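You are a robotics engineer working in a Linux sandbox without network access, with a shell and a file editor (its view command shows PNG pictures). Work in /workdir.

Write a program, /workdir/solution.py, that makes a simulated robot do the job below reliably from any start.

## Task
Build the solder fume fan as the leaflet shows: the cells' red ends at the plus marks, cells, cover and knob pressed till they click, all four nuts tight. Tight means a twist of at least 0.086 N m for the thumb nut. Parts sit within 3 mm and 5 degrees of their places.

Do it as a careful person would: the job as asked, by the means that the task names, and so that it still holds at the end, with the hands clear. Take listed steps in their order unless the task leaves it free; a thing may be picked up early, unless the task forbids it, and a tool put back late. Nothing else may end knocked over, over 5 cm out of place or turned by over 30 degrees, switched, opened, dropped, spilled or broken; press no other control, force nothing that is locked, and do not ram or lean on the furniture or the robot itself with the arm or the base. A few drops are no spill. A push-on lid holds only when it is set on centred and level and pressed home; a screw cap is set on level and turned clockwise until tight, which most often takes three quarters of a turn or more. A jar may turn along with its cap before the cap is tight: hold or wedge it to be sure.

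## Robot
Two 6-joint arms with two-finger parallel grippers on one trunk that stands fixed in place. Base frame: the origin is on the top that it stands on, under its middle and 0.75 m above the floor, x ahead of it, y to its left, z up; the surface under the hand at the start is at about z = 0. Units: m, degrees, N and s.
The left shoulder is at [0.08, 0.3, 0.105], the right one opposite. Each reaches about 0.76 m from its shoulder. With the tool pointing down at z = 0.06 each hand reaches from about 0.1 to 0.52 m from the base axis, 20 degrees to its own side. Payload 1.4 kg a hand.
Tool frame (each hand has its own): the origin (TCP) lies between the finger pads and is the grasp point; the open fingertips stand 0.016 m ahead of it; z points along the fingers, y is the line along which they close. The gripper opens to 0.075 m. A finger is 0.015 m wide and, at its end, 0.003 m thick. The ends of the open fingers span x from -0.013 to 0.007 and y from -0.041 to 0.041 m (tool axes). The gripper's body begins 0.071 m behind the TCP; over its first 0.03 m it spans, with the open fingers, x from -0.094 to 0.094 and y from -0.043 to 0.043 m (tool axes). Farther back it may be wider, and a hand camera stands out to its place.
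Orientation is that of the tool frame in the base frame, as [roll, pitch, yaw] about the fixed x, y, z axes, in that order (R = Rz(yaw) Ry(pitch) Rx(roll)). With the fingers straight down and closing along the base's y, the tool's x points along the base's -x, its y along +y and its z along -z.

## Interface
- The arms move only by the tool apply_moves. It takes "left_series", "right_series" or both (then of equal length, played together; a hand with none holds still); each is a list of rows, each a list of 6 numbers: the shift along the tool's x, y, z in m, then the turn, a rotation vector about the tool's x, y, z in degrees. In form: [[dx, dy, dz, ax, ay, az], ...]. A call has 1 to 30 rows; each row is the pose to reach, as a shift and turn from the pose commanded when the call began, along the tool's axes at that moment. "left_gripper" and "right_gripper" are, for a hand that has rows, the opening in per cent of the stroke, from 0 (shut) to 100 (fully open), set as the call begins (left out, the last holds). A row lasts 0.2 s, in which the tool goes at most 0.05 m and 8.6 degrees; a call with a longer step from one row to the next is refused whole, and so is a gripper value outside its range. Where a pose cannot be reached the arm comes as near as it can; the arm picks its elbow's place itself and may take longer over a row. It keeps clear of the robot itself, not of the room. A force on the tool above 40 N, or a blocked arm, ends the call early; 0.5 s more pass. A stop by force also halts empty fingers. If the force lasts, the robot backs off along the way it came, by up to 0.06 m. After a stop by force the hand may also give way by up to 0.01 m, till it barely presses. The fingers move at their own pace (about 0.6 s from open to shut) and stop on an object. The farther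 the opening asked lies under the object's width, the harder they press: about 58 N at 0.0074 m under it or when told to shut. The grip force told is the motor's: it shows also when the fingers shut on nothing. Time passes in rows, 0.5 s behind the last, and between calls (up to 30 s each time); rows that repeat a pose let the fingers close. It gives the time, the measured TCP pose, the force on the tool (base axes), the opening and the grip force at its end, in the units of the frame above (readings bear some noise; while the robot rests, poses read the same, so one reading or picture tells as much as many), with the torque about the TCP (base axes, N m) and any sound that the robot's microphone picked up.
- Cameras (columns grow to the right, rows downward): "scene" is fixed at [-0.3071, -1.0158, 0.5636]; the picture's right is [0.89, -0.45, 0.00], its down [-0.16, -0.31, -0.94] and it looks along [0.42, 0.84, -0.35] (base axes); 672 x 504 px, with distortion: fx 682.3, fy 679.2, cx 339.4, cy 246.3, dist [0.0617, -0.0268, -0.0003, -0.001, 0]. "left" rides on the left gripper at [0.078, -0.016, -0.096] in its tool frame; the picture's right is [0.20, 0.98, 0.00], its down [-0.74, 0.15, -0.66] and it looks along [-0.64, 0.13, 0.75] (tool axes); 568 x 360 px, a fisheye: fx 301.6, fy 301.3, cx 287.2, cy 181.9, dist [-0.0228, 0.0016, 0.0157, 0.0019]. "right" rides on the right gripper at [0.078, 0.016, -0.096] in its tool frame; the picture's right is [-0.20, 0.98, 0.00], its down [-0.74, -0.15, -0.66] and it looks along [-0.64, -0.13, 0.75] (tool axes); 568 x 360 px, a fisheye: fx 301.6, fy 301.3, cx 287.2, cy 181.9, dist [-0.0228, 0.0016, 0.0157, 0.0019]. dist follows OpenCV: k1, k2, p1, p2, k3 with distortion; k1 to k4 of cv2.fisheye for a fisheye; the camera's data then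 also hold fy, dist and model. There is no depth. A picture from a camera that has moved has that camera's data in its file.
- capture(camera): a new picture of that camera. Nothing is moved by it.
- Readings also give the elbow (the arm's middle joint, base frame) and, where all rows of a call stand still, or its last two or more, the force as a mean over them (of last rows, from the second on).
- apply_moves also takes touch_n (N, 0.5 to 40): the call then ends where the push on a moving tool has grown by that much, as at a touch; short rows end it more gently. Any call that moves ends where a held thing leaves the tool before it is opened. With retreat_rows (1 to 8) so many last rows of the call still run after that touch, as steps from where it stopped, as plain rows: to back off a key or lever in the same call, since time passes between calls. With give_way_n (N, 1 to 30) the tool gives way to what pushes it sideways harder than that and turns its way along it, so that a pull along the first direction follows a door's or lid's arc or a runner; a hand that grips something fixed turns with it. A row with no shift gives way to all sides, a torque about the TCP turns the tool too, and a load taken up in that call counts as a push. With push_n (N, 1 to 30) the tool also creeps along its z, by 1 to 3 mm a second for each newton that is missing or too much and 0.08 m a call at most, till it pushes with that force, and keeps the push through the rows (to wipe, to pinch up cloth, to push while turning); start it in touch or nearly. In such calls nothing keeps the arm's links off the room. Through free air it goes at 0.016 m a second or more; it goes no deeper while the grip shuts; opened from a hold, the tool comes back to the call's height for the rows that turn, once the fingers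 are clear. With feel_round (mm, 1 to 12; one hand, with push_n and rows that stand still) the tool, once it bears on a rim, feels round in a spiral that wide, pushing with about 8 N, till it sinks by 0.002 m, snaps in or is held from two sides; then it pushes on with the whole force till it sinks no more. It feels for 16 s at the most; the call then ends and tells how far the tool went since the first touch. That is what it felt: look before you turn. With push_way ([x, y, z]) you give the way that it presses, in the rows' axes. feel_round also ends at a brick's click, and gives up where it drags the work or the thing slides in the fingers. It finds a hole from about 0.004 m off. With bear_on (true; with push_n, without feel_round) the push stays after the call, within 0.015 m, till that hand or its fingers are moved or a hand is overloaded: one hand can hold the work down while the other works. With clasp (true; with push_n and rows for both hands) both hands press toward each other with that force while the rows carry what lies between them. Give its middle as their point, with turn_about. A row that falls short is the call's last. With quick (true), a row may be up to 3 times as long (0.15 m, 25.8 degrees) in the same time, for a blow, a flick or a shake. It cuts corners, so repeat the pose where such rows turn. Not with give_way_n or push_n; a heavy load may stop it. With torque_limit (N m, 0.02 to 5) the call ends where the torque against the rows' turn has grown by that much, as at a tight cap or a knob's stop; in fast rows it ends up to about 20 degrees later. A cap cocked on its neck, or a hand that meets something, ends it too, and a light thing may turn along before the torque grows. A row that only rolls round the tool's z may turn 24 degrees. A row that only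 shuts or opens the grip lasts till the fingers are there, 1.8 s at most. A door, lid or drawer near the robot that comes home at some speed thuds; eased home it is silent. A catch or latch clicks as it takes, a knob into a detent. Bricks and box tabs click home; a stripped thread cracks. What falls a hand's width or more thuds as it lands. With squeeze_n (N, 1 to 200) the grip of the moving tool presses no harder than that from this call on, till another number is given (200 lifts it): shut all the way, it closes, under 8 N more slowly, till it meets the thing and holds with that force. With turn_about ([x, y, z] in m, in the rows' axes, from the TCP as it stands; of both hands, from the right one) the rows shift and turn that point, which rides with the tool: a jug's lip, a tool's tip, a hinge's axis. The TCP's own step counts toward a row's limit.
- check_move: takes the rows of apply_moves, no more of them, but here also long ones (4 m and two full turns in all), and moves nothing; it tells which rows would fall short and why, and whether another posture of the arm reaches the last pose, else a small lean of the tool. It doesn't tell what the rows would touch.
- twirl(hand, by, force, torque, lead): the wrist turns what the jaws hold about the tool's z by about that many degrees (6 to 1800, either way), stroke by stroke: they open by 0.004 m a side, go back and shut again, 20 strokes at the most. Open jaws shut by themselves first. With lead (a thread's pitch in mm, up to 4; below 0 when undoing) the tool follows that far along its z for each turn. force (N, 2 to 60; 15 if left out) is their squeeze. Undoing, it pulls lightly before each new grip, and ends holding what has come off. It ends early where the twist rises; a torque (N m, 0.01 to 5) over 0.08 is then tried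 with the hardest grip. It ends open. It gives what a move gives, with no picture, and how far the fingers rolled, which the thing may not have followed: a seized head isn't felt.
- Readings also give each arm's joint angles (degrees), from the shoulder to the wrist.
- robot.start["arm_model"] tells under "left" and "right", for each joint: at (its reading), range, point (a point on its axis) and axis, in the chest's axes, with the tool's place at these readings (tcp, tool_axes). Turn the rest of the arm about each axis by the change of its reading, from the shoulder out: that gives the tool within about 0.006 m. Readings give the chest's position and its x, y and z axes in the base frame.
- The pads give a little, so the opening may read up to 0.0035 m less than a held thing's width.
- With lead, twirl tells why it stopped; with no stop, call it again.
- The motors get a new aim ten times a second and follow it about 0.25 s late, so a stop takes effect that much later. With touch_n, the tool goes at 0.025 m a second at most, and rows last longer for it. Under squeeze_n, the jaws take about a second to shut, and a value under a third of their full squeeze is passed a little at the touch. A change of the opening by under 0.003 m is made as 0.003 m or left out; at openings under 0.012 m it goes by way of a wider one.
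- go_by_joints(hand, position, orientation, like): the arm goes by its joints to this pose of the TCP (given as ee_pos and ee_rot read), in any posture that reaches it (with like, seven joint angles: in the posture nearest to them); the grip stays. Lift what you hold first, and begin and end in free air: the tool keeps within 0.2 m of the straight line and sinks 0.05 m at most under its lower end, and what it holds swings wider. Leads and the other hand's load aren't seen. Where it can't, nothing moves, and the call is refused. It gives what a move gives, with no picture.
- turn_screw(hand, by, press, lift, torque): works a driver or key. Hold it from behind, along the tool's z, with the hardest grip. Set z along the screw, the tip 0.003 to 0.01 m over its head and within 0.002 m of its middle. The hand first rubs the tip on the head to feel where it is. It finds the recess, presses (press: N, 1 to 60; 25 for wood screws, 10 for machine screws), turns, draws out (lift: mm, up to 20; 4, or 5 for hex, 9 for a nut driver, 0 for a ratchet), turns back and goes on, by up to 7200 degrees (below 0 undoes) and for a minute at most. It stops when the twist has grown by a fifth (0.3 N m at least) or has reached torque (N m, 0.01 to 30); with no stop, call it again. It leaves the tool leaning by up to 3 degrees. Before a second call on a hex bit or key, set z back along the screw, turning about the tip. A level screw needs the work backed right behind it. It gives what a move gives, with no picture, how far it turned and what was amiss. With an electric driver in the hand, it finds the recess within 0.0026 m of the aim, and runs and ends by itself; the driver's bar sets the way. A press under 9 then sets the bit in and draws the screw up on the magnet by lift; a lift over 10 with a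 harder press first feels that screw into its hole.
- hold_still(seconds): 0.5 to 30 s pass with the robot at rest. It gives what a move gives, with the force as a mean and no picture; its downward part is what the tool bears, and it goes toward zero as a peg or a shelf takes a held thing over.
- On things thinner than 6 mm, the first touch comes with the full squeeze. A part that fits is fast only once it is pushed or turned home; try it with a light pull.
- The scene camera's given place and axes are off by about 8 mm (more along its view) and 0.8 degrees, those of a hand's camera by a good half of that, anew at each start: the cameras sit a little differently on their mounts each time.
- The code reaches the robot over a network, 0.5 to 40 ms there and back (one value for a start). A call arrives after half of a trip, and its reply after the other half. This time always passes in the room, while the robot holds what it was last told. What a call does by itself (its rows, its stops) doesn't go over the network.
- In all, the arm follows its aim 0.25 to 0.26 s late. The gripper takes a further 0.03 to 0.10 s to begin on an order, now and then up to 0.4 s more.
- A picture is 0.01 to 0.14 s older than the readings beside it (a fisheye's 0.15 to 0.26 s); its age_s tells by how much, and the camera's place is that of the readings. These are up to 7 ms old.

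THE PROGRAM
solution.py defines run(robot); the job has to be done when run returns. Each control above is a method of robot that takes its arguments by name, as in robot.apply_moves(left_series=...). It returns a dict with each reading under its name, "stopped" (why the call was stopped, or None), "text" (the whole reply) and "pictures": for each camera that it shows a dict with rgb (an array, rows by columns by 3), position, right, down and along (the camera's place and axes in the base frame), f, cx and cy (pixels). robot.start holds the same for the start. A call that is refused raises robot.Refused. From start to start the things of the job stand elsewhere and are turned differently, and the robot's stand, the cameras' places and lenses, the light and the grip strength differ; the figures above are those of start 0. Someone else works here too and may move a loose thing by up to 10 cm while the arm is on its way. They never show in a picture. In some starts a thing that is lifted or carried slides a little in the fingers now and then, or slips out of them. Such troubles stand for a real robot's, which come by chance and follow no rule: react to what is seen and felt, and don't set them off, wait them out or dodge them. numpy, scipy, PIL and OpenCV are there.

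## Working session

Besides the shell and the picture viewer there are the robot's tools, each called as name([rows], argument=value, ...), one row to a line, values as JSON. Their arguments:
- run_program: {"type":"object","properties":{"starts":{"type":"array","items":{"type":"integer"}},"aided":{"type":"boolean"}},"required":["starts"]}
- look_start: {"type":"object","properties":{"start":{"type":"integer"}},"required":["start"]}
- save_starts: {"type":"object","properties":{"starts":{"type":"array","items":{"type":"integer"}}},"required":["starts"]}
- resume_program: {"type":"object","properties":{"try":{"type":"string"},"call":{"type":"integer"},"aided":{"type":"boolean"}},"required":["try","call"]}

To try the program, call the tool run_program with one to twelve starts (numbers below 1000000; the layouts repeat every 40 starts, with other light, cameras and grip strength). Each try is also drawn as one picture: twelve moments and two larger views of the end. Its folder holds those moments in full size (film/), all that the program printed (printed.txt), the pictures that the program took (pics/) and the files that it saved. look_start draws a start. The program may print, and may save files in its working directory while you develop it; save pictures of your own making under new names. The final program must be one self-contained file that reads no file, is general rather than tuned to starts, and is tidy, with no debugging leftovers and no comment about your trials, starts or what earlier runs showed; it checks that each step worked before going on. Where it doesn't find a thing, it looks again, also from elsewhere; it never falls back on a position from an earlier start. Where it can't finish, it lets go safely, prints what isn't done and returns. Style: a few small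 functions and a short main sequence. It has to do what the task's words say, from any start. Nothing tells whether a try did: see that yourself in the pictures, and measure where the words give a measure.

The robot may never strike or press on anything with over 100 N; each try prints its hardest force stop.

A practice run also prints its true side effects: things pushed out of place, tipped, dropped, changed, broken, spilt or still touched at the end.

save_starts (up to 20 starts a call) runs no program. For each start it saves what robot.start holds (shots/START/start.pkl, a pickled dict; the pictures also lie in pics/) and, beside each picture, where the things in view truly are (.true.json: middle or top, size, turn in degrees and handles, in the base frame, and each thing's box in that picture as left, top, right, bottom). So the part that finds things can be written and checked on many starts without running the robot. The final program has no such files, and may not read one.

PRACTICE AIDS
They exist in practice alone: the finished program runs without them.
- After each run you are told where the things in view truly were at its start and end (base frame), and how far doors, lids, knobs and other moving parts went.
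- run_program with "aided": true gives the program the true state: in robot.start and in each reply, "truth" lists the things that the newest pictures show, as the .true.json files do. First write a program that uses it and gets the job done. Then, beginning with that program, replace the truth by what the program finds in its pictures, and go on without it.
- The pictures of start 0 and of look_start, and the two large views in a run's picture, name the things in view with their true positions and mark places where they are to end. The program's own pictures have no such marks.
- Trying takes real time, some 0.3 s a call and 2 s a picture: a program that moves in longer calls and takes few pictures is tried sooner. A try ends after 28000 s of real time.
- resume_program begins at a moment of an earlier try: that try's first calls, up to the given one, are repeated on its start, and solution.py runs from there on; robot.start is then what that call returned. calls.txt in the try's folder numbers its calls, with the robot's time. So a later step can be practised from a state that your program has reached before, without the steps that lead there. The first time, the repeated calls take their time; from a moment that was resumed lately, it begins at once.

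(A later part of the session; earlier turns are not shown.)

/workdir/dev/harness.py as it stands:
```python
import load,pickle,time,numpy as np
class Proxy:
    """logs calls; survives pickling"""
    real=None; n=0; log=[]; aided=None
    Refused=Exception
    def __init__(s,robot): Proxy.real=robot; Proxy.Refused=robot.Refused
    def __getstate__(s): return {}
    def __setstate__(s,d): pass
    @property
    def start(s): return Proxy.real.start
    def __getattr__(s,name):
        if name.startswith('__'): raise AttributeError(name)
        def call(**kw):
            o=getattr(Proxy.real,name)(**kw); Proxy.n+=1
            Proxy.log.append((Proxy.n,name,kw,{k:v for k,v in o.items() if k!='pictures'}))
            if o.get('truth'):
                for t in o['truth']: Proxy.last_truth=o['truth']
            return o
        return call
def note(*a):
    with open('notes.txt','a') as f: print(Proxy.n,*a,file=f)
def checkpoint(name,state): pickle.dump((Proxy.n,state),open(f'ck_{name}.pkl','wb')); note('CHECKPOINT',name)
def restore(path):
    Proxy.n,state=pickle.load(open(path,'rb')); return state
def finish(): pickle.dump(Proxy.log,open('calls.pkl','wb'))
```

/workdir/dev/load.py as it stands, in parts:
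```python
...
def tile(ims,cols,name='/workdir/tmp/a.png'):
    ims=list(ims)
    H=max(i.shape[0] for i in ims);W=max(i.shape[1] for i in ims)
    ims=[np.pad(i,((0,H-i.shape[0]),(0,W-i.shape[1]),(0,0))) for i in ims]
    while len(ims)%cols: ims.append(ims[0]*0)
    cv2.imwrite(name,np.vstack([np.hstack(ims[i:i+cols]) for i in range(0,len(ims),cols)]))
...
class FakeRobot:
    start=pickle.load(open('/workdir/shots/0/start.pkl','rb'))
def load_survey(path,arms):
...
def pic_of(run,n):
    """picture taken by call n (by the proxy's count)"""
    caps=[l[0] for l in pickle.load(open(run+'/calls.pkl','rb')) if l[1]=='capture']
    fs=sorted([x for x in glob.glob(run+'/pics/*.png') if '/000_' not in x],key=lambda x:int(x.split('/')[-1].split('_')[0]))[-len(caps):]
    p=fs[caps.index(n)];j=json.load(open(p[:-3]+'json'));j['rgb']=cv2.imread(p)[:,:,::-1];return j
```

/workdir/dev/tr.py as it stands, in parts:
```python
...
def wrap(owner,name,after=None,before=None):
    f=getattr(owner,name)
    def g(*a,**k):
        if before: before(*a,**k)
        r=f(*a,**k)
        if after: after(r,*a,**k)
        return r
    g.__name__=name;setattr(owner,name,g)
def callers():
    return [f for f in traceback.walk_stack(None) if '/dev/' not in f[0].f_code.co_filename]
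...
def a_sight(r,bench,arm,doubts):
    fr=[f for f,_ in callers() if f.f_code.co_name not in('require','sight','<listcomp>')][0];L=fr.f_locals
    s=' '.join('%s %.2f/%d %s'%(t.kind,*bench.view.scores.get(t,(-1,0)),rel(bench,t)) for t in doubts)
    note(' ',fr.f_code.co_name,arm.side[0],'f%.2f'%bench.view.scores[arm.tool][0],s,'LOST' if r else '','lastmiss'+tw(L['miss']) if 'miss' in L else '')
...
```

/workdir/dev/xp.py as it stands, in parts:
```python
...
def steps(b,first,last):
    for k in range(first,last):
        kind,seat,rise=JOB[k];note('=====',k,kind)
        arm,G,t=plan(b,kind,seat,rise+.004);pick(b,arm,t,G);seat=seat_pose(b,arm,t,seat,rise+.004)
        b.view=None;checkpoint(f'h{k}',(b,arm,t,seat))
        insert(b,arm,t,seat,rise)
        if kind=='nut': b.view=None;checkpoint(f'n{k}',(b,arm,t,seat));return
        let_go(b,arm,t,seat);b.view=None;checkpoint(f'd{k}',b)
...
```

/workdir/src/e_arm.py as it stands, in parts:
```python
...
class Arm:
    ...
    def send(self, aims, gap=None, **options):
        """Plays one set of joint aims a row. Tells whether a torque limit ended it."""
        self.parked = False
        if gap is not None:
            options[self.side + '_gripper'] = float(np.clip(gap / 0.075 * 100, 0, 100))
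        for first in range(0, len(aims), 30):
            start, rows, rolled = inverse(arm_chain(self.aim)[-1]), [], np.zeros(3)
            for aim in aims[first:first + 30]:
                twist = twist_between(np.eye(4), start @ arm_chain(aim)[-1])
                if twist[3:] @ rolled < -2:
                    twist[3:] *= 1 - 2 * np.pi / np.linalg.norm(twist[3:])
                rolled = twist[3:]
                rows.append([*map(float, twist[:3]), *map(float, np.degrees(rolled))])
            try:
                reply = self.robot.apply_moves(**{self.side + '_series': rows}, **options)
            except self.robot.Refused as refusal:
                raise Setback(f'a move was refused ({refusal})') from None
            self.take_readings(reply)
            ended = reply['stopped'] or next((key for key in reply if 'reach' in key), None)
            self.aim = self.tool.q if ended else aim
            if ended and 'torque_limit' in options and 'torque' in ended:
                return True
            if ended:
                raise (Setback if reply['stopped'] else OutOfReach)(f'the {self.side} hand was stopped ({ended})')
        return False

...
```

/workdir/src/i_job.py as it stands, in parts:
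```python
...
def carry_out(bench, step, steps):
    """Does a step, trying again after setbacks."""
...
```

```bash
cd /workdir; f() { awk -v a=$2 -v b=$3 '$1>=a && $1<=b' runs/027_start$1/notes.txt | sed 's/; the commanded pose is now the measured one//; s/base \([0-9./]*\) at\[[^]]*\][-0-9]*/b\1/' | cut -c1-170; }; f 2 155 351; echo; f 0 357 390
```

```text
156 t0   finish r f1.00 spacer 0.90/38 on[67.2 32.9 15.9] y30 t0.5 b0.95/395  
156 t0 STEP 5 spacer cpu 56 rss 300
156 t0  choose left at[156.2  56.5  -0. ]-2 lean 0 head -92 ideal 1.4
160 t0   approach l f0.96 spacer 0.88/44 at[155.9  56.7   0. ]-2  
162 t0   approach l f0.74 spacer 0.92/48 at[156.1  56.9   0.1]-2  
164 t0   approach l f0.49 spacer 0.66/49 at[156.1  56.9   0.1]-2  
166 t0   approach l f0.46 spacer 0.77/49 at[156.1  57.    0.2]-2  lastmiss[-0.4 1.1 -0.1|0.0 0.0 0.2]
167 t293 !! Setback: the left hand was stopped (stopped in row 2 (left hand): the held thing left the tool). @try_step,mount,pick,grip,send
167 t293  choose left at[156.1  57.    0.2]-2 lean 0 head -92 ideal 1.4
169 t299    heard thud F [-0.2  0.1  1.1]
170 t0   approach l f0.96 spacer 0.00/0 at[156.1  57.    0.2]-2 LOST 
170 t0 !! Setback: the spacer is not where it should be. @try_step,mount,pick,approach,require
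170 t0  find spacer
173 t0  found spacer at[180.1 -80.7  -0. ]0
173 t0  choose left at[367.8 -96.8   0.2]-0 lean 10 head -60 ideal 1.4
175 t0   approach l f1.00 spacer 0.97/44 at[367.7 -96.9   0.2]0  
177 t0   approach l f0.97 spacer 0.94/47 at[367.6 -96.9   0.2]0  
179 t0   approach l f0.88 spacer 0.87/47 at[367.6 -96.6   0.3]0  
181 t0   approach l f0.86 spacer 0.87/47 at[367.5 -96.7   0.4]1  lastmiss[0.6 0.5 1.6|0.0 -0.0 0.3]
182 t316 !! Setback: the left hand was stopped (stopped in row 2 (left hand): the held thing left the tool). @try_step,mount,pick,grip,send
182 t316  choose left at[367.5 -96.7   0.4]1 lean 10 head -59 ideal 1.4
184 t323    heard thud F [ 2.  -0.7  0.1]
185 t0   approach l f1.00 spacer 0.00/0 at[367.6 -96.7   0.4]1 LOST 
185 t0 !! Setback: the spacer is not where it should be. @try_step,mount,pick,approach,require
185 t0  find spacer
188 t0  found spacer at[ 406.2 -221.7    0. ]-0
188 t0  choose left at[180.  -80.8  -0. ]0 lean 0 head -90 ideal 1.4
190 t0   approach l f0.92 spacer 0.59/44 at[179.6 -79.7  -0. ]0  
192 t0   approach l f0.74 spacer 0.61/48 at[180.1 -79.6  -0. ]0  
194 t0   approach l f0.45 spacer 0.61/49 at[179.6 -79.7  -0. ]0  
195 t342    grip 10.5 -> 11.1 8N
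197 t0   pick l f0.95 spacer 0.62/39 in[4.5 0.3 2.3|-0.0 1.8 0.0]  
200 t0   enter l f0.88 spacer 0.53/34 in[4.2 0.4 2.8|-0.0 1.7 0.0] b0.00/0  
202 t0   enter l f0.90 spacer 0.52/33 in[4.1 0.5 3.0|-0.1 1.4 0.0] b0.00/0  
204 t0   enter l f0.87 spacer 0.46/34 in[4.0 0.5 3.0|-0.2 1.3 0.0] b0.00/0  lastmiss[0.4 -0.7 -0.0|0.0 0.0 -0.0]
205 t356    move 50.0 h 54.0 [2.5, -3.1, 2.9] gap 11.1
206 t357    move 32.0 h 46.1 [1.8, -2.1, 6.7] gap 10.9
207 t360    move 14.0 h 15.7 [0.7, -1.7, 0.4] gap 10.9
208 t362    move -4.0 h -1.1 [0.1, 0.0, 1.9] gap 10.9
209 t363    move -3.1 h -1.0 [0.0, 1.6, -0.2] gap 10.9
210 t364    grip 17.8 -> 17.9 0N
212 t0   finish l f0.89 spacer 0.00/0 on[17. 33. 16.] y90 t0.0 b0.00/0 LOST 
212 t0 !! Setback: the spacer is not where it should be. @try_step,mount,finish,require
212 t0  find spacer
252 t0 !! Setback: the spacer was not found. @try_step,find
252 t0  find spacer
258 t0  found spacer at[410.8 324.8   0. ]0
258 t0  choose right at[ 406.  -221.9    0.3]-0 lean 0 head -0 ideal 1.4
260 t0   approach r f0.90 spacer 0.00/0 at[ 405.2 -221.2    0.2]0  
262 t0   approach r f0.81 spacer 0.00/0 at[ 405.2 -221.2    0.2]0 LOST 
262 t0 !! Setback: the spacer is not where it should be. @try_step,mount,pick,approach,require
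262 t0  find spacer
267 t0  found spacer at[ 405.3 -219.9    0. ]0
267 t0  choose right at[ 405.3 -219.9    0. ]0 lean 0 head 60 ideal 1.4
269 t0   approach r f0.98 spacer 0.48/47 at[ 404.8 -219.9   -0. ]0  
271 t0   approach r f0.80 spacer 0.53/51 at[ 404.9 -219.7   -0. ]1  
273 t0   approach r f0.76 spacer 0.50/51 at[ 405.  -219.6   -0.1]1  
275 t0   approach r f0.77 spacer 0.52/50 at[ 405.1 -219.5   -0.2]1  lastmiss[0.7 0.3 1.9|-0.0 -0.0 0.7]
277 t0   approach r f0.73 spacer 0.50/50 at[ 405.  -219.4   -0.2]1  lastmiss[0.4 0.7 1.7|-0.0 -0.0 -0.5]
278 t511    grip 10.5 -> 11.8 16N
280 t0   pick r f0.95 spacer 0.47/33 in[0.2 0.0 0.7|0.0 1.1 0.0]  
283 t0   enter r f0.93 spacer 0.56/35 in[-0.1 0.1 0.6|0.0 1.5 0.0] b0.00/0  
285 t0   enter r f0.90 spacer 0.60/33 in[0.2 -0.3 1.3|-0.0 5.3 0.0] b0.00/0  
287 t0   enter r f0.87 spacer 0.64/34 in[0.2 -0.4 1.2|-0.0 5.1 0.0] b0.00/0  lastmiss[-1.8 0.9 -0.0|0.0 -0.0 0.0]
288 t526    move 50.0 h 55.5 [2.0, 2.3, 5.9] gap 11.8
290 t0   enter r f0.90 spacer 0.49/34 in[0.1 -0.4 1.4|-0.0 4.8 0.0] b0.00/0  lastmiss[0.4 -0.2 -0.0|-0.0 -0.0 0.0]
291 t531    move 50.0 h 55.0 [1.8, 2.1, 4.9] gap 11.8
293 t0   enter r f0.87 spacer 0.48/34 in[0.3 -0.4 1.2|-0.0 5.0 0.0] b0.00/0  lastmiss[0.5 -0.1 -0.0|-0.0 -0.0 0.0]
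294 t536    move 50.0 h 55.1 [2.6, 1.7, 4.1] gap 11.8
296 t0   enter r f0.86 spacer 0.62/34 in[-1.0 -0.5 2.6|0.0 3.5 -0.0] b0.00/0  lastmiss[0.8 0.0 -0.0|-0.0 -0.0 0.0]
297 t542    move 50.0 h 53.7 [-0.3, -0.5, 1.4] gap 11.8
298 t543 !! Setback: the right hand was stopped (stopped in row 5 (right hand): the held thing left the tool). @try_step,mount,finish,press_home,move,glide,send
298 t543  find spacer
303 t0  found spacer at[439.  334.1   0. ]-0
303 t0  choose right at[447.1 -58.7  -0. ]0 lean 20 head 60 ideal 1.4
305 t0   approach r f0.93 spacer 0.96/46 at[446.9 -58.7  -0. ]-0  
307 t0   approach r f0.95 spacer 0.96/47 at[446.7 -58.9   0. ]-0  
309 t0   approach r f0.91 spacer 0.91/47 at[446.7 -59.    0.1]-0  
311 t0   approach r f0.90 spacer 0.89/47 at[446.8 -59.    0.2]-1  lastmiss[-1.1 -1.4 0.5|0.0 0.0 -0.1]
313 t0   approach r f0.90 spacer 0.86/47 at[446.6 -59.1   0.3]-1  lastmiss[-1.2 -0.8 1.1|0.0 0.0 -0.5]
315 t0   approach r f0.89 spacer 0.88/47 at[446.6 -59.2   0.4]-1  lastmiss[-1.0 -1.1 1.4|-0.0 0.0 -0.1]
316 t569    grip 10.5 -> 11.2 5N
318 t0   pick r f0.85 spacer 0.47/32 in[-0.3 -0.0 -0.3|-0.0 0.0 0.0]  
321 t0   enter r f0.91 spacer 0.61/30 in[-0.4 -0.1 -0.2|-0.0 -0.5 0.0] b0.76/248  
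323 t0   enter r f0.85 spacer 0.53/31 in[-0.4 -0.1 -0.2|-0.0 -0.3 0.0] b0.00/0  
325 t0   enter r f0.86 spacer 0.55/31 in[-0.4 -0.1 -0.2|-0.1 -0.4 0.0] b0.00/0  lastmiss[-1.7 -1.6 -0.0|-0.0 0.0 0.0]
327 t0   enter r f0.87 spacer 0.51/31 in[-0.5 -0.1 -0.1|-0.1 -0.4 0.0] b0.00/0  lastmiss[-1.0 -0.9 -0.0|-0.0 0.0 -0.0]
328 t586    move 50.0 h 50.6 [0.2, 0.1, 0.9] gap 11.8
329 t588    move 32.0 h 30.7 [0.8, 0.8, 0.1] gap 11.8
330 t590    move 14.0 h 14.6 [1.1, 0.2, 1.0] gap 11.8
331 t592    move -4.0 h 9.9 [1.1, 1.2, 10.8] gap 11.8
332 t594    move -10.0 h 8.9 [0.5, -1.0, 13.4] gap 11.8
333 t596    heard None F [-0.4 -1.8 16.6]
333 t596    move -16.0 h 8.3 [-0.4, -1.8, 16.6] gap 11.8
334 t597    heard None F [-1.9 -3.2 19.3]
334 t597    move -22.0 h 7.4 [-1.9, -3.2, 19.3] gap 11.8
334 t597 !! Setback: the spacer did not go home. @try_step,mount,finish,press_home
334 t597  aside spacer
337 t0   put_aside r f0.85 spacer 0.58/32 in[-0.3 -0.1 -0.3|-0.1 -0.6 0.0]  
339 t610    grip 17.8 -> 17.6 0N
340 t612  choose left at[178.6  14.6   0. ]15 lean 0 head -105 ideal 1.4
344 t0   approach l f0.96 spacer 0.92/44 at[178.6  14.8   0. ]15  
346 t0   approach l f0.70 spacer 0.92/48 at[178.7  15.1   0.1]15  
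348 t0   approach l f0.41 spacer 0.79/49 at[178.7  15.2   0.1]15  
349 t630 !! Setback: the left hand was stopped (stopped in row 2 (left hand): the held thing left the tool). @try_step,mount,pick,grip,send
349 t630 !! Giving up: the spacer could not be fitted. @carry_out
350 t632    heard thud F [-0.1  1.6 -1.9]
351 t637 !! Not done: spacer, spacer, spacer, fan, frame, filter, guard, nut, nut, nut, nut. 

357 t0   pick l f0.85 filter 0.80/64 in[-0.4 -0.1 -0.0|-0.0 0.1 -0.1]  
360 t0   enter l f0.86 filter 0.63/64 in[-0.5 -0.0 -0.0|0.0 0.7 -0.1] b0.74/124  
362 t0   enter l f0.77 filter 0.66/51 in[1.2 -0.0 0.2|-0.1 -8.8 0.1] b0.00/0  
364 t0   enter l f0.83 filter 0.69/71 in[1.4 -0.5 0.2|0.0 -9.9 0.2] b0.00/0  lastmiss[2.5 -4.2 -0.0|0.0 0.0 0.6]
366 t0   enter l f0.84 filter 0.53/71 in[1.6 -0.6 -0.1|0.1 -9.8 0.2] b0.00/0  lastmiss[-0.1 2.4 -0.0|0.0 0.0 -0.0]
368 t0   enter l f0.80 filter 0.58/70 in[1.9 -1.3 -0.5|-0.1 -9.7 0.0] b0.00/0  lastmiss[-0.5 0.6 -0.0|0.0 0.0 -0.1]
370 t0   enter l f0.80 filter 0.61/70 in[2.1 -1.4 -0.7|-0.2 -9.5 -0.1] b0.55/151  lastmiss[0.3 1.2 -0.0|-0.0 0.0 -0.2]
372 t0   enter l f0.78 filter 0.56/71 in[2.4 -1.5 -0.9|-0.3 -9.5 -0.1] b0.00/0  lastmiss[0.1 1.8 -0.0|-0.0 0.0 0.2]
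373 t601    move 3.0 h 12.3 [-0.6, -1.5, 3.5] gap 38.2
375 t0   enter l f0.81 filter 0.55/71 in[3.7 -2.2 -2.7|-0.3 -8.2 -0.2] b0.00/0  lastmiss[0.3 -0.2 -0.0|0.0 0.0 0.2]
376 t606    move 3.0 h 13.6 [0.6, -2.7, 4.6] gap 38.2
378 t0   enter l f0.80 filter 0.55/71 in[3.8 -2.3 -2.9|-0.4 -8.0 -0.2] b0.00/0  lastmiss[0.3 -0.4 -0.0|-0.0 0.0 0.0]
379 t610    move 3.0 h 13.7 [0.9, -1.6, 4.2] gap 38.2
381 t0   enter l f0.82 filter 0.55/71 in[4.0 -2.4 -3.1|-0.4 -7.9 -0.2] b0.00/0  lastmiss[0.1 0.2 -0.0|-0.0 0.0 0.0]
382 t615    move 3.0 h 13.8 [-0.2, -4.4, 5.9] gap 38.2
384 t0   enter l f0.79 filter 0.55/70 in[4.0 -2.4 -3.2|-0.4 -7.9 -0.2] b0.00/0  lastmiss[-0.2 -0.1 -0.0|0.0 0.0 -0.0]
385 t620    move 3.0 h 13.9 [0.1, -2.6, 4.2] gap 38.2
385 t620 !! Setback: the filter did not go in. @try_step,mount,enter
385 t620  aside filter
388 t0   put_aside l f0.88 filter 0.57/70 in[3.6 -2.1 -5.7|-0.5 4.4 -0.4]  
390 t631    grip 44.0 -> 44.3 0N
```

View /workdir/runs/027_start2/film.png

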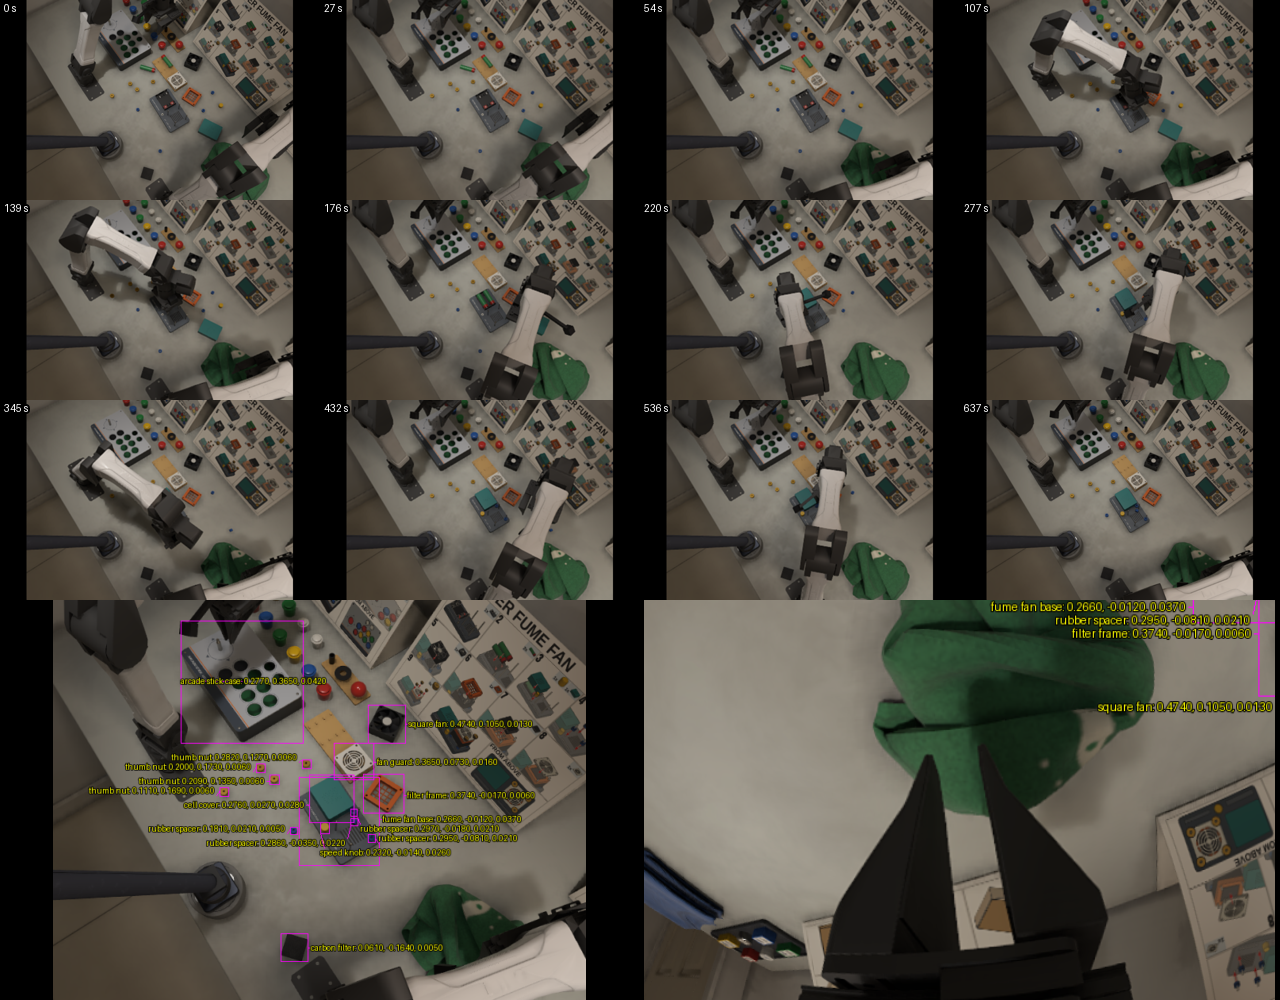

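```bash
cd /workdir; cat > dev/nt.sh <<'EOF'
#!/bin/bash
# nt.sh run from to
awk -v a=$2 -v b=$3 '$1>=a && $1<=b' /workdir/runs/$1/notes.txt | sed 's/; the commanded pose is now the measured one//; s/base \([0-9./]*\) at\[[^]]*\][-0-9]*/b\1/; s/ t0  */ /; s/  */ /g; s/-0\.0/0/g; s/0\.0/0/g' | cut -c1-${4:-170}
EOF
dev/nt.sh 027_start0 391 432;  dev/nt.sh 027_start24 345 390; dev/nt.sh 027_start37 345 390
cd dev; cat > pv.py <<'EOF'
"""pv.py run n1 n2 ...: pictures, turned upright and brightened"""
from load import *
run='/workdir/runs/'+sys.argv[1];ims=[];crop=os.environ.get('CROP','1')
for n in map(int,sys.argv[2:]):
    im=pic_of(run,n)['rgb'][::-1,::-1,::-1];im=(255*np.clip(im/210.,0,1)**.6).astype(np.uint8)
    if crop=='1': im=cv2.resize(im[40:270,130:440],None,fx=1.6,fy=1.6,interpolation=cv2.INTER_CUBIC)
    im=np.ascontiguousarray(im);cv2.putText(im,str(n),(4,16),0,.6,(0,0,255),2);ims.append(im)
tile(ims,min(3 if crop=='1' else 2,len(ims)))
EOF
python pv.py 027_start0 357 360 362 364 375 384
```

```text
391 t633 choose left at[265.9 42. 0. ]120 lean 10 head -60 ideal 0.9
394 approach l f0.88 filter 0.91/91 at[267.2 41. 0. ]119 
396 approach l f0.88 filter 0.83/79 at[267.2 40.7 0.1]119 
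398 approach l f0.85 filter 0.80/79 at[267.4 40.5 0. ]119 
400 approach l f0.85 filter 0.69/79 at[267.3 40.2 0.1]119 lastmiss[0.9 1.0 -3.2|0 0 0.4]
402 approach l f0.85 filter 0.75/79 at[267.1 40.3 0.1]119 lastmiss[1.0 -1.1 0.8|0 0 -0.1]
403 t645 grip 36.0 -> 38.2 16N
405 pick l f0.85 filter 0.71/64 in[-0.7 0 0.2|0.1 1.1 -0.1] 
408 enter l f0.83 filter 0.58/64 in[-0.5 0 -0.1|0.2 1.4 0] b00/0 
410 enter l f0.79 filter 0.78/65 in[2.4 -0.2 -0.8|0.3 -8.8 -0.2] b00/0 
412 enter l f0.84 filter 0.72/66 in[2.8 -0.1 -1.3|0.3 -8.4 -0.2] b0.58/142 lastmiss[3.6 -4.4 0|0 0 0.4]
414 enter l f0.84 filter 0.73/66 in[3.0 -0.2 -1.6|0.2 -8.3 -0.3] b0.56/141 lastmiss[0.3 3.0 0|0 0 0.2]
416 enter l f0.82 filter 0.44/72 in[3.0 -0.2 -1.7|0.2 -8.0 -0.2] b00/0 lastmiss[-0.2 2.4 0|0 0 0]
418 enter l f0.86 filter 0.52/72 in[3.2 -0.2 -1.9|0.2 -8.0 -0.3] b00/0 lastmiss[-1.3 0.4 0|0 0 -0.2]
419 t668 move 3.0 h 13.1 [0.9, -2.3, 4.6] gap 38.2
421 enter l f0.82 filter 0.63/72 in[3.2 -0.3 -2.0|0.1 -7.6 -0.3] b00/0 lastmiss[-0.6 0 0|0 0 -0.1]
423 enter l f0.84 filter 0.51/72 in[3.5 -0.4 -2.4|0.1 -7.6 -0.4] b00/0 lastmiss[-0.3 1.3 0|0 0 0.1]
425 enter l f0.84 filter 0.58/72 in[3.6 -0.5 -2.6|0 -7.4 -0.4] b00/0 lastmiss[0.4 -1.2 0|0 0 0]
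426 t679 move 3.0 h 13.7 [-0.8, -3.3, 5.6] gap 38.2
428 enter l f0.84 filter 0.53/72 in[3.9 -0.6 -2.9|0 -7.3 -0.4] b00/0 lastmiss[0.2 0.3 0|0 0 -0.1]
430 enter l f0.87 filter 0.61/72 in[3.9 -0.6 -3.0|-0.1 -7.1 -0.5] b0.63/140 lastmiss[0.5 -1.4 0|0 0 0]
431 t687 move 3.0 h 14.1 [0.9, -4.3, 6.3] gap 38.2
431 t687 !! Setback: the filter did not go in. @try_step,mount,enter
431 t687 aside filter
345 t557 move -4.0 h -0.1 [0.6, 3.0, 4.5] gap 58.9
346 t558 move -2.1 h 0 [0.2, 2.7, 2.2] gap 58.9
347 t559 grip 65.0 -> 65.0 0N
349 finish r f0.99 frame 0.93/206 on[41.9 8.3 50.2] y0 t0.5 b0.81/97 
349 STEP 10 filter cpu 97 rss 297
349 choose right at[ 470.9 -122.3 -0. ]78 lean 10 head 77 ideal 0.9
352 approach r f0.83 filter 0.87/78 at[ 470.9 -121.9 0. ]77 
354 approach r f0.87 filter 0.86/79 at[ 471. -122.2 -0.1]77 
356 approach r f0.81 filter 0.80/80 at[ 470.7 -121.5 -0. ]77 
357 t572 grip 36.0 -> 38.1 18N
359 pick r f0.91 filter 0.77/66 in[-0.1 -0.1 0|0 0.7 0] 
362 enter r f0.91 filter 0.66/66 in[0.9 0 2.0|0 1.1 -0.1] b0.94/76 
364 enter r f0.86 filter 0.70/66 in[1.2 0 1.9|0 0.5 -0.1] b0.86/76 
366 enter r f0.85 filter 0.79/64 in[1.7 0.1 1.7|0 -0.7 -0.1] b0.96/79 lastmiss[2.7 0.9 0|0 0 -0.6]
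368 enter r f0.87 filter 0.64/67 in[2.9 0.3 1.2|0 -3.8 -0.1] b00/0 lastmiss[0.8 1.1 0|0 0 -0.2]
370 enter r f0.87 filter 0.71/71 in[3.6 1.3 0.3|0.1 -3.6 0.1] b00/0 lastmiss[-0.3 2.2 0|0 0 0.2]
372 enter r f0.85 filter 0.71/71 in[3.9 1.4 0|0.2 -3.6 0.1] b0.96/74 lastmiss[0 -1.5 0|0 0 0.4]
374 enter r f0.84 filter 0.61/71 in[3.8 1.4 0|0.2 -3.3 0.1] b0.94/69 lastmiss[-0.2 -1.7 0|0 0 -0.1]
376 enter r f0.87 filter 0.53/72 in[3.9 1.4 -0.2|0.2 -2.9 0.2] b00/0 lastmiss[-1.1 -0.9 0|0 0 0.1]
377 t600 move 3.0 h 11.2 [0.5, 1.8, 6.4] gap 38.1
379 enter r f0.87 filter 0.58/72 in[3.9 1.5 -0.8|0.2 -4.4 0.2] b00/0 lastmiss[-0.9 0.4 0|0 0 0.1]
380 t606 move 3.0 h 11.8 [-1.0, -1.8, 4.1] gap 38.1
382 enter r f0.84 filter 0.73/71 in[3.8 1.5 -1.0|0.2 -4.8 0.2] b0.95/69 lastmiss[-0.7 0.3 0|0 0 0]
383 t610 move 3.0 h 12.0 [1.0, 0.4, 6.5] gap 38.1
385 enter r f0.87 filter 0.72/71 in[3.6 1.5 -1.0|0.2 -5.3 0.2] b0.96/80 lastmiss[0.1 0.2 0|0 0 0]
386 t615 move 3.0 h 12.1 [-0.8, -2.8, 4.6] gap 38.1
386 t615 !! Setback: the filter did not go in. @try_step,mount,enter
386 t615 aside filter
389 put_aside r f0.93 filter 0.65/66 in[0.7 0.1 1.5|0 -3.1 0.1] 
345 t543 move -4.0 h 0 [0.3, -1.0, 1.5] gap 58.9
346 t544 move -2.0 h -0.1 [-0.9, 1.7, 0.4] gap 58.9
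347 t546 grip 65.0 -> 65.0 0N
349 finish l f0.97 frame 0.80/196 on[41.9 8.3 50.1] y90 t0.4 b0.82/72 
349 STEP 10 filter cpu 85 rss 300
349 choose left at[ 228.8 -108.7 0.1]43 lean 10 head -47 ideal 0.9
352 approach l f0.82 filter 0.83/78 at[ 228.7 -108.6 0.1]43 
354 approach l f0.85 filter 0.72/79 at[ 228.4 -108.6 0.2]43 
356 approach l f0.82 filter 0.74/79 at[ 228.6 -108.7 0.3]43 
357 t558 grip 36.0 -> 38.3 16N
359 pick l f0.75 filter 0.68/66 in[-0.5 0.1 0.1|0.2 1.4 0.1] 
362 enter l f0.73 filter 0.60/66 in[0.2 -0.1 0.5|0.3 -3.3 0.4] b00/0 
364 enter l f0.68 filter 0.55/67 in[0.3 -0.1 0.5|0.4 -3.5 0.4] b00/0 
366 enter l f0.69 filter 0.71/65 in[0.8 -0.1 0|0.4 -7.0 0.6] b00/0 lastmiss[-0.2 1.6 0|0 0 0.2]
368 enter l f0.73 filter 0.61/67 in[1.0 -0.1 0.2|0.4 -6.6 0.6] b00/0 lastmiss[1.2 -2.0 0|0 0 0.2]
370 enter l f0.72 filter 0.71/65 in[2.8 -0.1 -2.1|0.5 -8.6 0.8] b00/0 lastmiss[-0.1 2.4 0|0 0 0.2]
372 enter l f0.73 filter 0.63/66 in[2.9 -0.1 -1.7|0.6 -7.9 0.7] b0.87/70 lastmiss[1.3 -2.5 0|0 0 0.3]
374 enter l f0.74 filter 0.61/66 in[2.9 -0.2 -1.5|0.7 -7.9 0.8] b00/0 lastmiss[0 1.9 0|0 0 -0.1]
376 enter l f0.75 filter 0.57/66 in[2.8 -0.1 -1.5|0.8 -7.9 0.9] b00/0 lastmiss[0.3 1.4 0|0 0 0]
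377 t587 move 3.0 h 12.7 [2.8, -4.2, 7.3] gap 38.3
379 enter l f0.71 filter 0.58/66 in[2.9 -0.2 -1.5|0.8 -8.0 0.9] b00/0 lastmiss[0.7 0.6 0|0 0 0.1]
380 t592 move 3.0 h 13.1 [1.2, -4.3, 7.9] gap 38.3
382 enter l f0.72 filter 0.56/68 in[2.9 -0.2 -1.6|0.9 -7.9 0.9] b00/0 lastmiss[0.2 -0.8 0|0 0 -0.3]
383 t597 move 3.0 h 12.9 [0.9, -2.8, 6.4] gap 38.3
385 enter l f0.72 filter 0.60/71 in[2.9 -0.3 -1.7|0.9 -7.9 0.9] b00/0 lastmiss[-0.2 -0.1 0|0 0 -0.2]
386 t602 move 3.0 h 13.1 [3.5, -3.5, 7.1] gap 38.3
386 t602 !! Setback: the filter did not go in. @try_step,mount,enter
386 t602 aside filter
389 put_aside l f0.86 filter 0.72/64 in[-0.2 -0.2 -0.4|1.0 0.4 0.6] 
```

View /workdir/tmp/a.png

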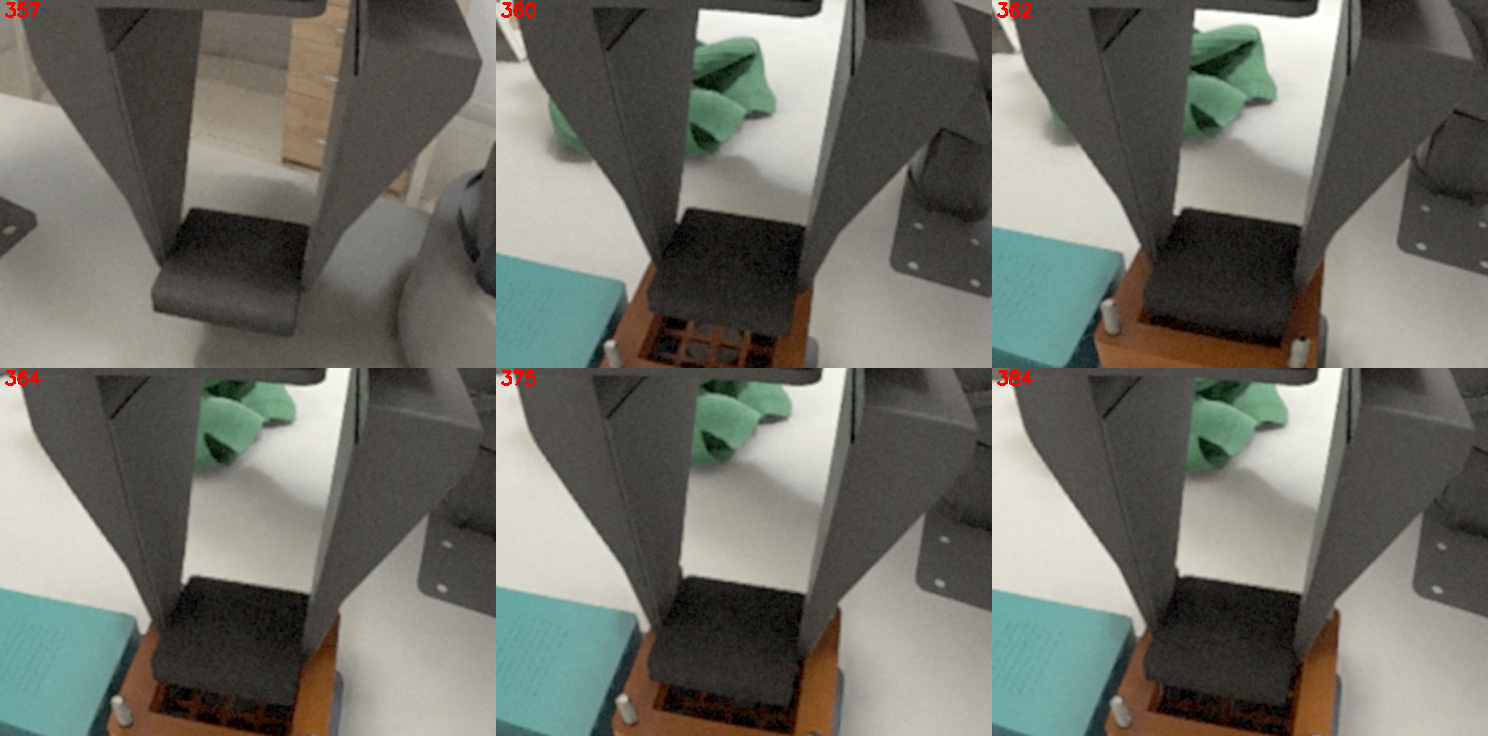

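```bash
cd /workdir/dev; cat > rp.py <<'EOF'
"""rp.py run...: replays a run with its own snapshot and dumps the state before each look to tmp/dump/RUN.pkl"""
import sys,os,subprocess
if len(sys.argv)>2:
    import multiprocessing.pool as mp
    mp.ThreadPool(2).map(lambda r:subprocess.run([sys.executable,__file__,r]),sys.argv[1:]);sys.exit()
run='/workdir/runs/'+sys.argv[1];os.environ['SRC']=open(run+'/src.txt').read()
import load,tr
from load import *
from harness import Proxy
log=pickle.load(open(run+'/calls.pkl','rb'))
caps=[l[0] for l in log if l[1]=='capture']
fs=sorted([x for x in glob.glob(run+'/pics/*.png') if '/000_' not in x],key=lambda x:int(x.split('/')[-1].split('_')[0]))[-len(caps):]
def picture(n):
    p=fs[caps.index(n)];j=json.load(open(p[:-3]+'json'));j['rgb']=np.ascontiguousarray(cv2.imread(p)[:,:,::-1]);return j
class Done(BaseException): pass
class Replay:
    Refused=KeyError;start=pickle.load(open(run+'/start.pkl','rb'))
    def next(s,name):
        if Proxy.n>=len(log): raise Done
        l=log[Proxy.n];assert l[1]==name,(l[:2],name);return dict(l[3])
    def apply_moves(s,**k): return s.next('apply_moves')
    def capture(s,camera):
        o=s.next('capture');o['pictures']={camera:picture(Proxy.n+1)};return o
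dumps={}
def state(bench):
    v,bench.view=bench.view,None;c,bench.clutter=bench.clutter,None;s=pickle.dumps(bench);bench.view,bench.clutter=v,c;return s
def before(bench,arm,doubts):
    fr=[f for f,_ in tr.callers() if f.f_code.co_name not in('require','sight','<listcomp>')][0];n=Proxy.n+1
    dumps[n]=dict(bench=state(bench),side=arm.side,doubts={bench.things.index(t):v for t,v in doubts.items()},where=fr.f_code.co_name,kinds=[t.kind for t in doubts],pic=fs[caps.index(n)],truth=log[n-1][3].get('truth'))
tr.OUT[0]='/dev/null';tr.wrap(Bench,'sight',before=before);load.print=lambda *a:0
P=Proxy(Replay());cks=sorted(pickle.load(open(f,'rb'))[0:1]+(f,) for f in glob.glob(run+'/ck_*.pkl'))
for k,(n,f) in enumerate(cks):
    Proxy.n,bench,steps=pickle.load(open(f,'rb'))
    try: carry_out(bench,steps[int(os.path.basename(f)[3:-4].rstrip('b'))],steps)
    except (Done,Setback): pass
    except AssertionError as e: print(run,f,'diverged',e)
os.makedirs('/workdir/tmp/dump',exist_ok=True);pickle.dump(dumps,open('/workdir/tmp/dump/%s.pkl'%sys.argv[1],'wb'));print(run,len(dumps))
EOF
time python rp.py $(cd ../runs; ls -d 027*); ls -la ../tmp/dump; python - <<'EOF'
import pickle
d=pickle.load(open('/workdir/tmp/dump/027_start0.pkl','rb'))
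print([t for t in d[362]['truth'] if 'filter' in t['name']])
EOF
```

```text
Traceback (most recent call last):
Traceback (most recent call last):
  File "/workdir/dev/rp.py", line 10, in <module>
    log=pickle.load(open(run+'/calls.pkl','rb'))
                         ~~~^~~~~~~~~~~~~
TypeError: unsupported operand type(s) for +: 'function' and 'str'
  File "/workdir/dev/rp.py", line 10, in <module>
    log=pickle.load(open(run+'/calls.pkl','rb'))
                         ~~~^~~~~~~~~~~~~
TypeError: unsupported operand type(s) for +: 'function' and 'str'
Traceback (most recent call last):
  File "/workdir/dev/rp.py", line 10, in <module>
    log=pickle.load(open(run+'/calls.pkl','rb'))
                         ~~~^~~~~~~~~~~~~
TypeError: unsupported operand type(s) for +: 'function' and 'str'
Traceback (most recent call last):
  File "/workdir/dev/rp.py", line 10, in <module>
    log=pickle.load(open(run+'/calls.pkl','rb'))
                         ~~~^~~~~~~~~~~~~
TypeError: unsupported operand type(s) for +: 'function' and 'str'
Traceback (most recent call last):
  File "/workdir/dev/rp.py", line 10, in <module>
    log=pickle.load(open(run+'/calls.pkl','rb'))
                         ~~~^~~~~~~~~~~~~
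TypeError: unsupported operand type(s) for +: 'function' and 'str'
Traceback (most recent call last):
  File "/workdir/dev/rp.py", line 10, in <module>
    log=pickle.load(open(run+'/calls.pkl','rb'))
                         ~~~^~~~~~~~~~~~~
TypeError: unsupported operand type(s) for +: 'function' and 'str'
Traceback (most recent call last):
  File "/workdir/dev/rp.py", line 10, in <module>
    log=pickle.load(open(run+'/calls.pkl','rb'))
                         ~~~^~~~~~~~~~~~~
TypeError: unsupported operand type(s) for +: 'function' and 'str'
Traceback (most recent call last):
  File "/workdir/dev/rp.py", line 10, in <module>
    log=pickle.load(open(run+'/calls.pkl','rb'))
                         ~~~^~~~~~~~~~~~~
TypeError: unsupported operand type(s) for +: 'function' and 'str'

real	0m3.296s
user	0m5.823s
sys	0m0.349s
ls: cannot access '../tmp/dump': No such file or directory
Traceback (most recent call last):
  File "<stdin>", line 2, in <module>
FileNotFoundError: [Errno 2] No such file or directory: '/workdir/tmp/dump/027_start0.pkl'
```

```bash
cd /workdir; dev/nt.sh 027_start18 88 186 150; dev/nt.sh 027_start5 112 126 150
```

```text
89 approach r f0.88 cover 0.82/131 at[ 373.8 -169.4 0. ]88 
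91 approach r f0.90 cover 0.78/134 at[ 373.9 -169.4 -0. ]88 
93 approach r f0.85 cover 0.82/134 at[ 373.8 -169.3 0. ]88 lastmiss[-1.7 0.5 -0.4|0 0 0.1]
94 t170 grip 0 -> 57.0 59N
96 pick r f0.87 cover 0.65/117 in[0 -0.1 0.1|0 0 -0.1] 
99 enter r f0.94 cover 0.94/117 in[0 -0.1 0.2|-0.1 0 -0.1] b0.85/192 
101 enter r f0.91 cover 0.93/117 in[0 -0.1 0.1|-0.1 0 -0.1] b0.74/223 
103 enter r f0.91 cover 0.95/117 in[0 -0.1 0.2|0 0.1 -0.1] b0.87/209 lastmiss[-1.9 0.8 0|0 0 -0.2]
105 enter r f0.92 cover 0.94/117 in[0 -0.1 0.2|0 0.1 -0.1] b0.86/208 lastmiss[1.3 0.5 0|0 0 -0.2]
106 t188 move 13.0 h 13.7 [0.8, -0.3, 0.1] gap 57.0
107 t190 move -4.0 h 0.8 [-0.5, 1.5, 2.4] gap 57.0
108 t192 move -10 h 0.3 [1.9, 2.8, 6.6] gap 57.0
109 t194 move -16.0 h -0.4 [1.3, 2.3, 10.3] gap 57.0
110 t196 move -22.0 h -0.7 [0.7, -0.4, 11.4] gap 57.0
111 t197 heard None F [ 1.4 0.1 14.9]
111 t197 move -28.0 h -1.2 [1.4, 0.1, 14.9] gap 57.0
112 t199 heard None F [-0.2 -1.4 16.1]
112 t199 move -34.0 h -1.6 [-0.2, -1.4, 16.1] gap 57.0
113 t201 heard None F [ 1. -1.6 20.2]
113 t201 move -40 h -1.9 [1.0, -1.6, 20.2] gap 57.0
114 t202 heard None F [ 0.4 0.3 22.4]
114 t202 move -46.0 h -2.4 [0.4, 0.3, 22.4] gap 57.0
115 t204 heard None F [ 0.5 -1. 25.5]
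115 t204 move -52.0 h -2.7 [0.5, -1.0, 25.5] gap 57.0
115 t204 !! Setback: the cover did not go home. @try_step,mount,finish,press_home
115 t204 aside cover
118 put_aside r f0.93 cover 0.83/119 in[-0.1 -0.1 0.2|-0.1 -0.1 -0.1] 
120 t215 grip 63.0 -> 63.0 0N
121 t217 choose right at[ 210.5 -184.7 0. ]30 lean 0 head 30 ideal 1.9
124 approach r f0.95 cover 0.90/126 at[ 210.3 -184.9 0. ]30 
126 approach r f0.95 cover 0.88/131 at[ 210.3 -184.9 -0. ]30 
128 approach r f0.93 cover 0.87/134 at[ 210.3 -184.9 -0.1]30 
129 t226 grip 0 -> 57.0 59N
131 pick r f0.92 cover 0.83/117 in[0 -0.2 0|0.1 0 -0.1] 
134 enter r f0.95 cover 0.92/117 in[0 -0.2 0|0.2 0.1 -0.1] b0.78/195 
136 enter r f0.86 cover 0.93/117 in[0 -0.2 0|0.2 0 -0.1] b0.80/213 
137 t238 move 13.0 h 14.1 [0.8, -0.5, 0.6] gap 57.0
138 t240 move -4.0 h 0.6 [0.6, 1.1, 3.3] gap 57.0
139 t241 move -10 h 0.2 [0.7, 0.8, 5.2] gap 57.0
140 t243 move -16.0 h -0.5 [1.3, 2.6, 10] gap 57.0
141 t245 move -22.0 h -0.9 [0.2, -0.5, 10.8] gap 57.0
142 t247 heard None F [ 2.1 0.9 15.5]
142 t247 move -28.0 h -1.2 [2.1, 0.9, 15.5] gap 57.0
143 t248 heard None F [ 1.5 1.3 17.4]
143 t248 move -34.0 h -1.7 [1.5, 1.3, 17.4] gap 57.0
144 t250 heard None F [ 0.1 -0.5 20.6]
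144 t250 move -40 h -2.0 [0.1, -0.5, 20.6] gap 57.0
145 t252 heard None F [ 0.9 -1.7 24. ]
145 t252 move -46.0 h -2.2 [0.9, -1.7, 24.0] gap 57.0
146 t254 heard None F [-0.9 -1.1 26.1]
146 t254 move -52.0 h -2.5 [-0.9, -1.1, 26.1] gap 57.0
146 t254 !! Setback: the cover did not go home. @try_step,mount,finish,press_home
146 t254 aside cover
149 put_aside r f0.93 cover 0.83/117 in[-0.1 -0.2 0.1|0.2 -0.1 -0.1] 
151 t265 grip 63.0 -> 63.0 0N
152 t267 choose right at[ 210.2 -184.7 0. ]30 lean 0 head 30 ideal 1.9
154 t270 grip 72.0 -> 71.7 0N
155 approach r f0.96 cover 0.88/126 at[ 209.9 -184.7 0.1]30 
157 approach r f0.94 cover 0.86/131 at[ 209.8 -184.7 0. ]30 
159 approach r f0.95 cover 0.87/134 at[ 209.8 -184.8 -0. ]30 
160 t276 grip 0 -> 57.0 59N
162 pick r f0.93 cover 0.82/118 in[0 -0.1 0|0.1 0.1 -0.1] 
165 enter r f0.96 cover 0.93/117 in[0.1 -0.1 -0.1|0.1 0.2 -0.2] b0.83/200 
167 enter r f0.90 cover 0.95/117 in[0 -0.2 -0.1|0.1 0.2 -0.2] b0.87/220 
168 t287 move 13.0 h 13.1 [0.1, -1.2, 0.8] gap 57.0
169 t289 move -4.0 h 0.2 [1.7, 1.4, 3.5] gap 57.0
170 t290 move -10 h -0.1 [2.7, 3.3, 7.3] gap 57.0
171 t292 move -16.0 h -0.8 [0.6, 0.8, 8.3] gap 57.0
172 t294 move -22.0 h -1.2 [2.3, 1.8, 12.2] gap 57.0
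173 t296 heard snap F [ 1.8 1.8 14.6]
173 t296 move -28.0 h -1.9 [1.8, 1.8, 14.6] gap 57.0
174 t298 move -3.9 h -0.6 [-1.7, -2.7, 0] gap 57.0
175 t299 grip 63.0 -> 63.0 0N
177 finish r f0.97 cover 0.95/125 on[-40. 8.1 16. ] y-180 t0.1 b0.88/180 
177 STEP 3 knob cpu 56 rss 297
177 choose right at[244.3 -82.9 -0.3]-4 lean 0 head 71 ideal 1.5
180 approach r f0.90 knob 00/0 at[244.3 -82.9 -0.3]-4 LOST 
180 !! Setback: the knob is not where it should be. @try_step,mount,pick,approach,require
180 find knob
183 found knob at[282.5 -35.5 -0. ]-0
183 choose right at[282.5 -35.5 -0. ]-0 lean 0 head 60 ideal 1.5
185 approach r f0.69 knob 0.81/43 at[282.1 -35.9 -0.1]1 
113 approach l f0.95 knob 0.90/42 at[359.2 -61. -0.2]0 
115 approach l f0.95 knob 0.73/44 at[359.1 -61. -0.3]-0 
117 approach l f0.83 knob 0.80/45 at[359.2 -60.9 -0.5]-2 
119 approach l f0.91 knob 0.86/45 at[359.4 -60.8 -0.7]-3 lastmiss[0 0.4 2.1|0 0 -1.9]
121 approach l f0.84 knob 0.62/45 at[359.5 -60.6 -0.9]-4 lastmiss[-1.2 0.6 -2.5|0 0 -1.0]
123 approach l f0.90 knob 0.82/45 at[359.7 -60.6 -1.1]-5 lastmiss[1.0 -0.8 2.7|0 0 -0.6]
123 !! Setback: the fingers did not get down round the knob. @try_step,mount,pick,approach
123 choose right at[359.7 -60.6 -1.1]-5 lean 0 head 85 ideal 2.2
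```

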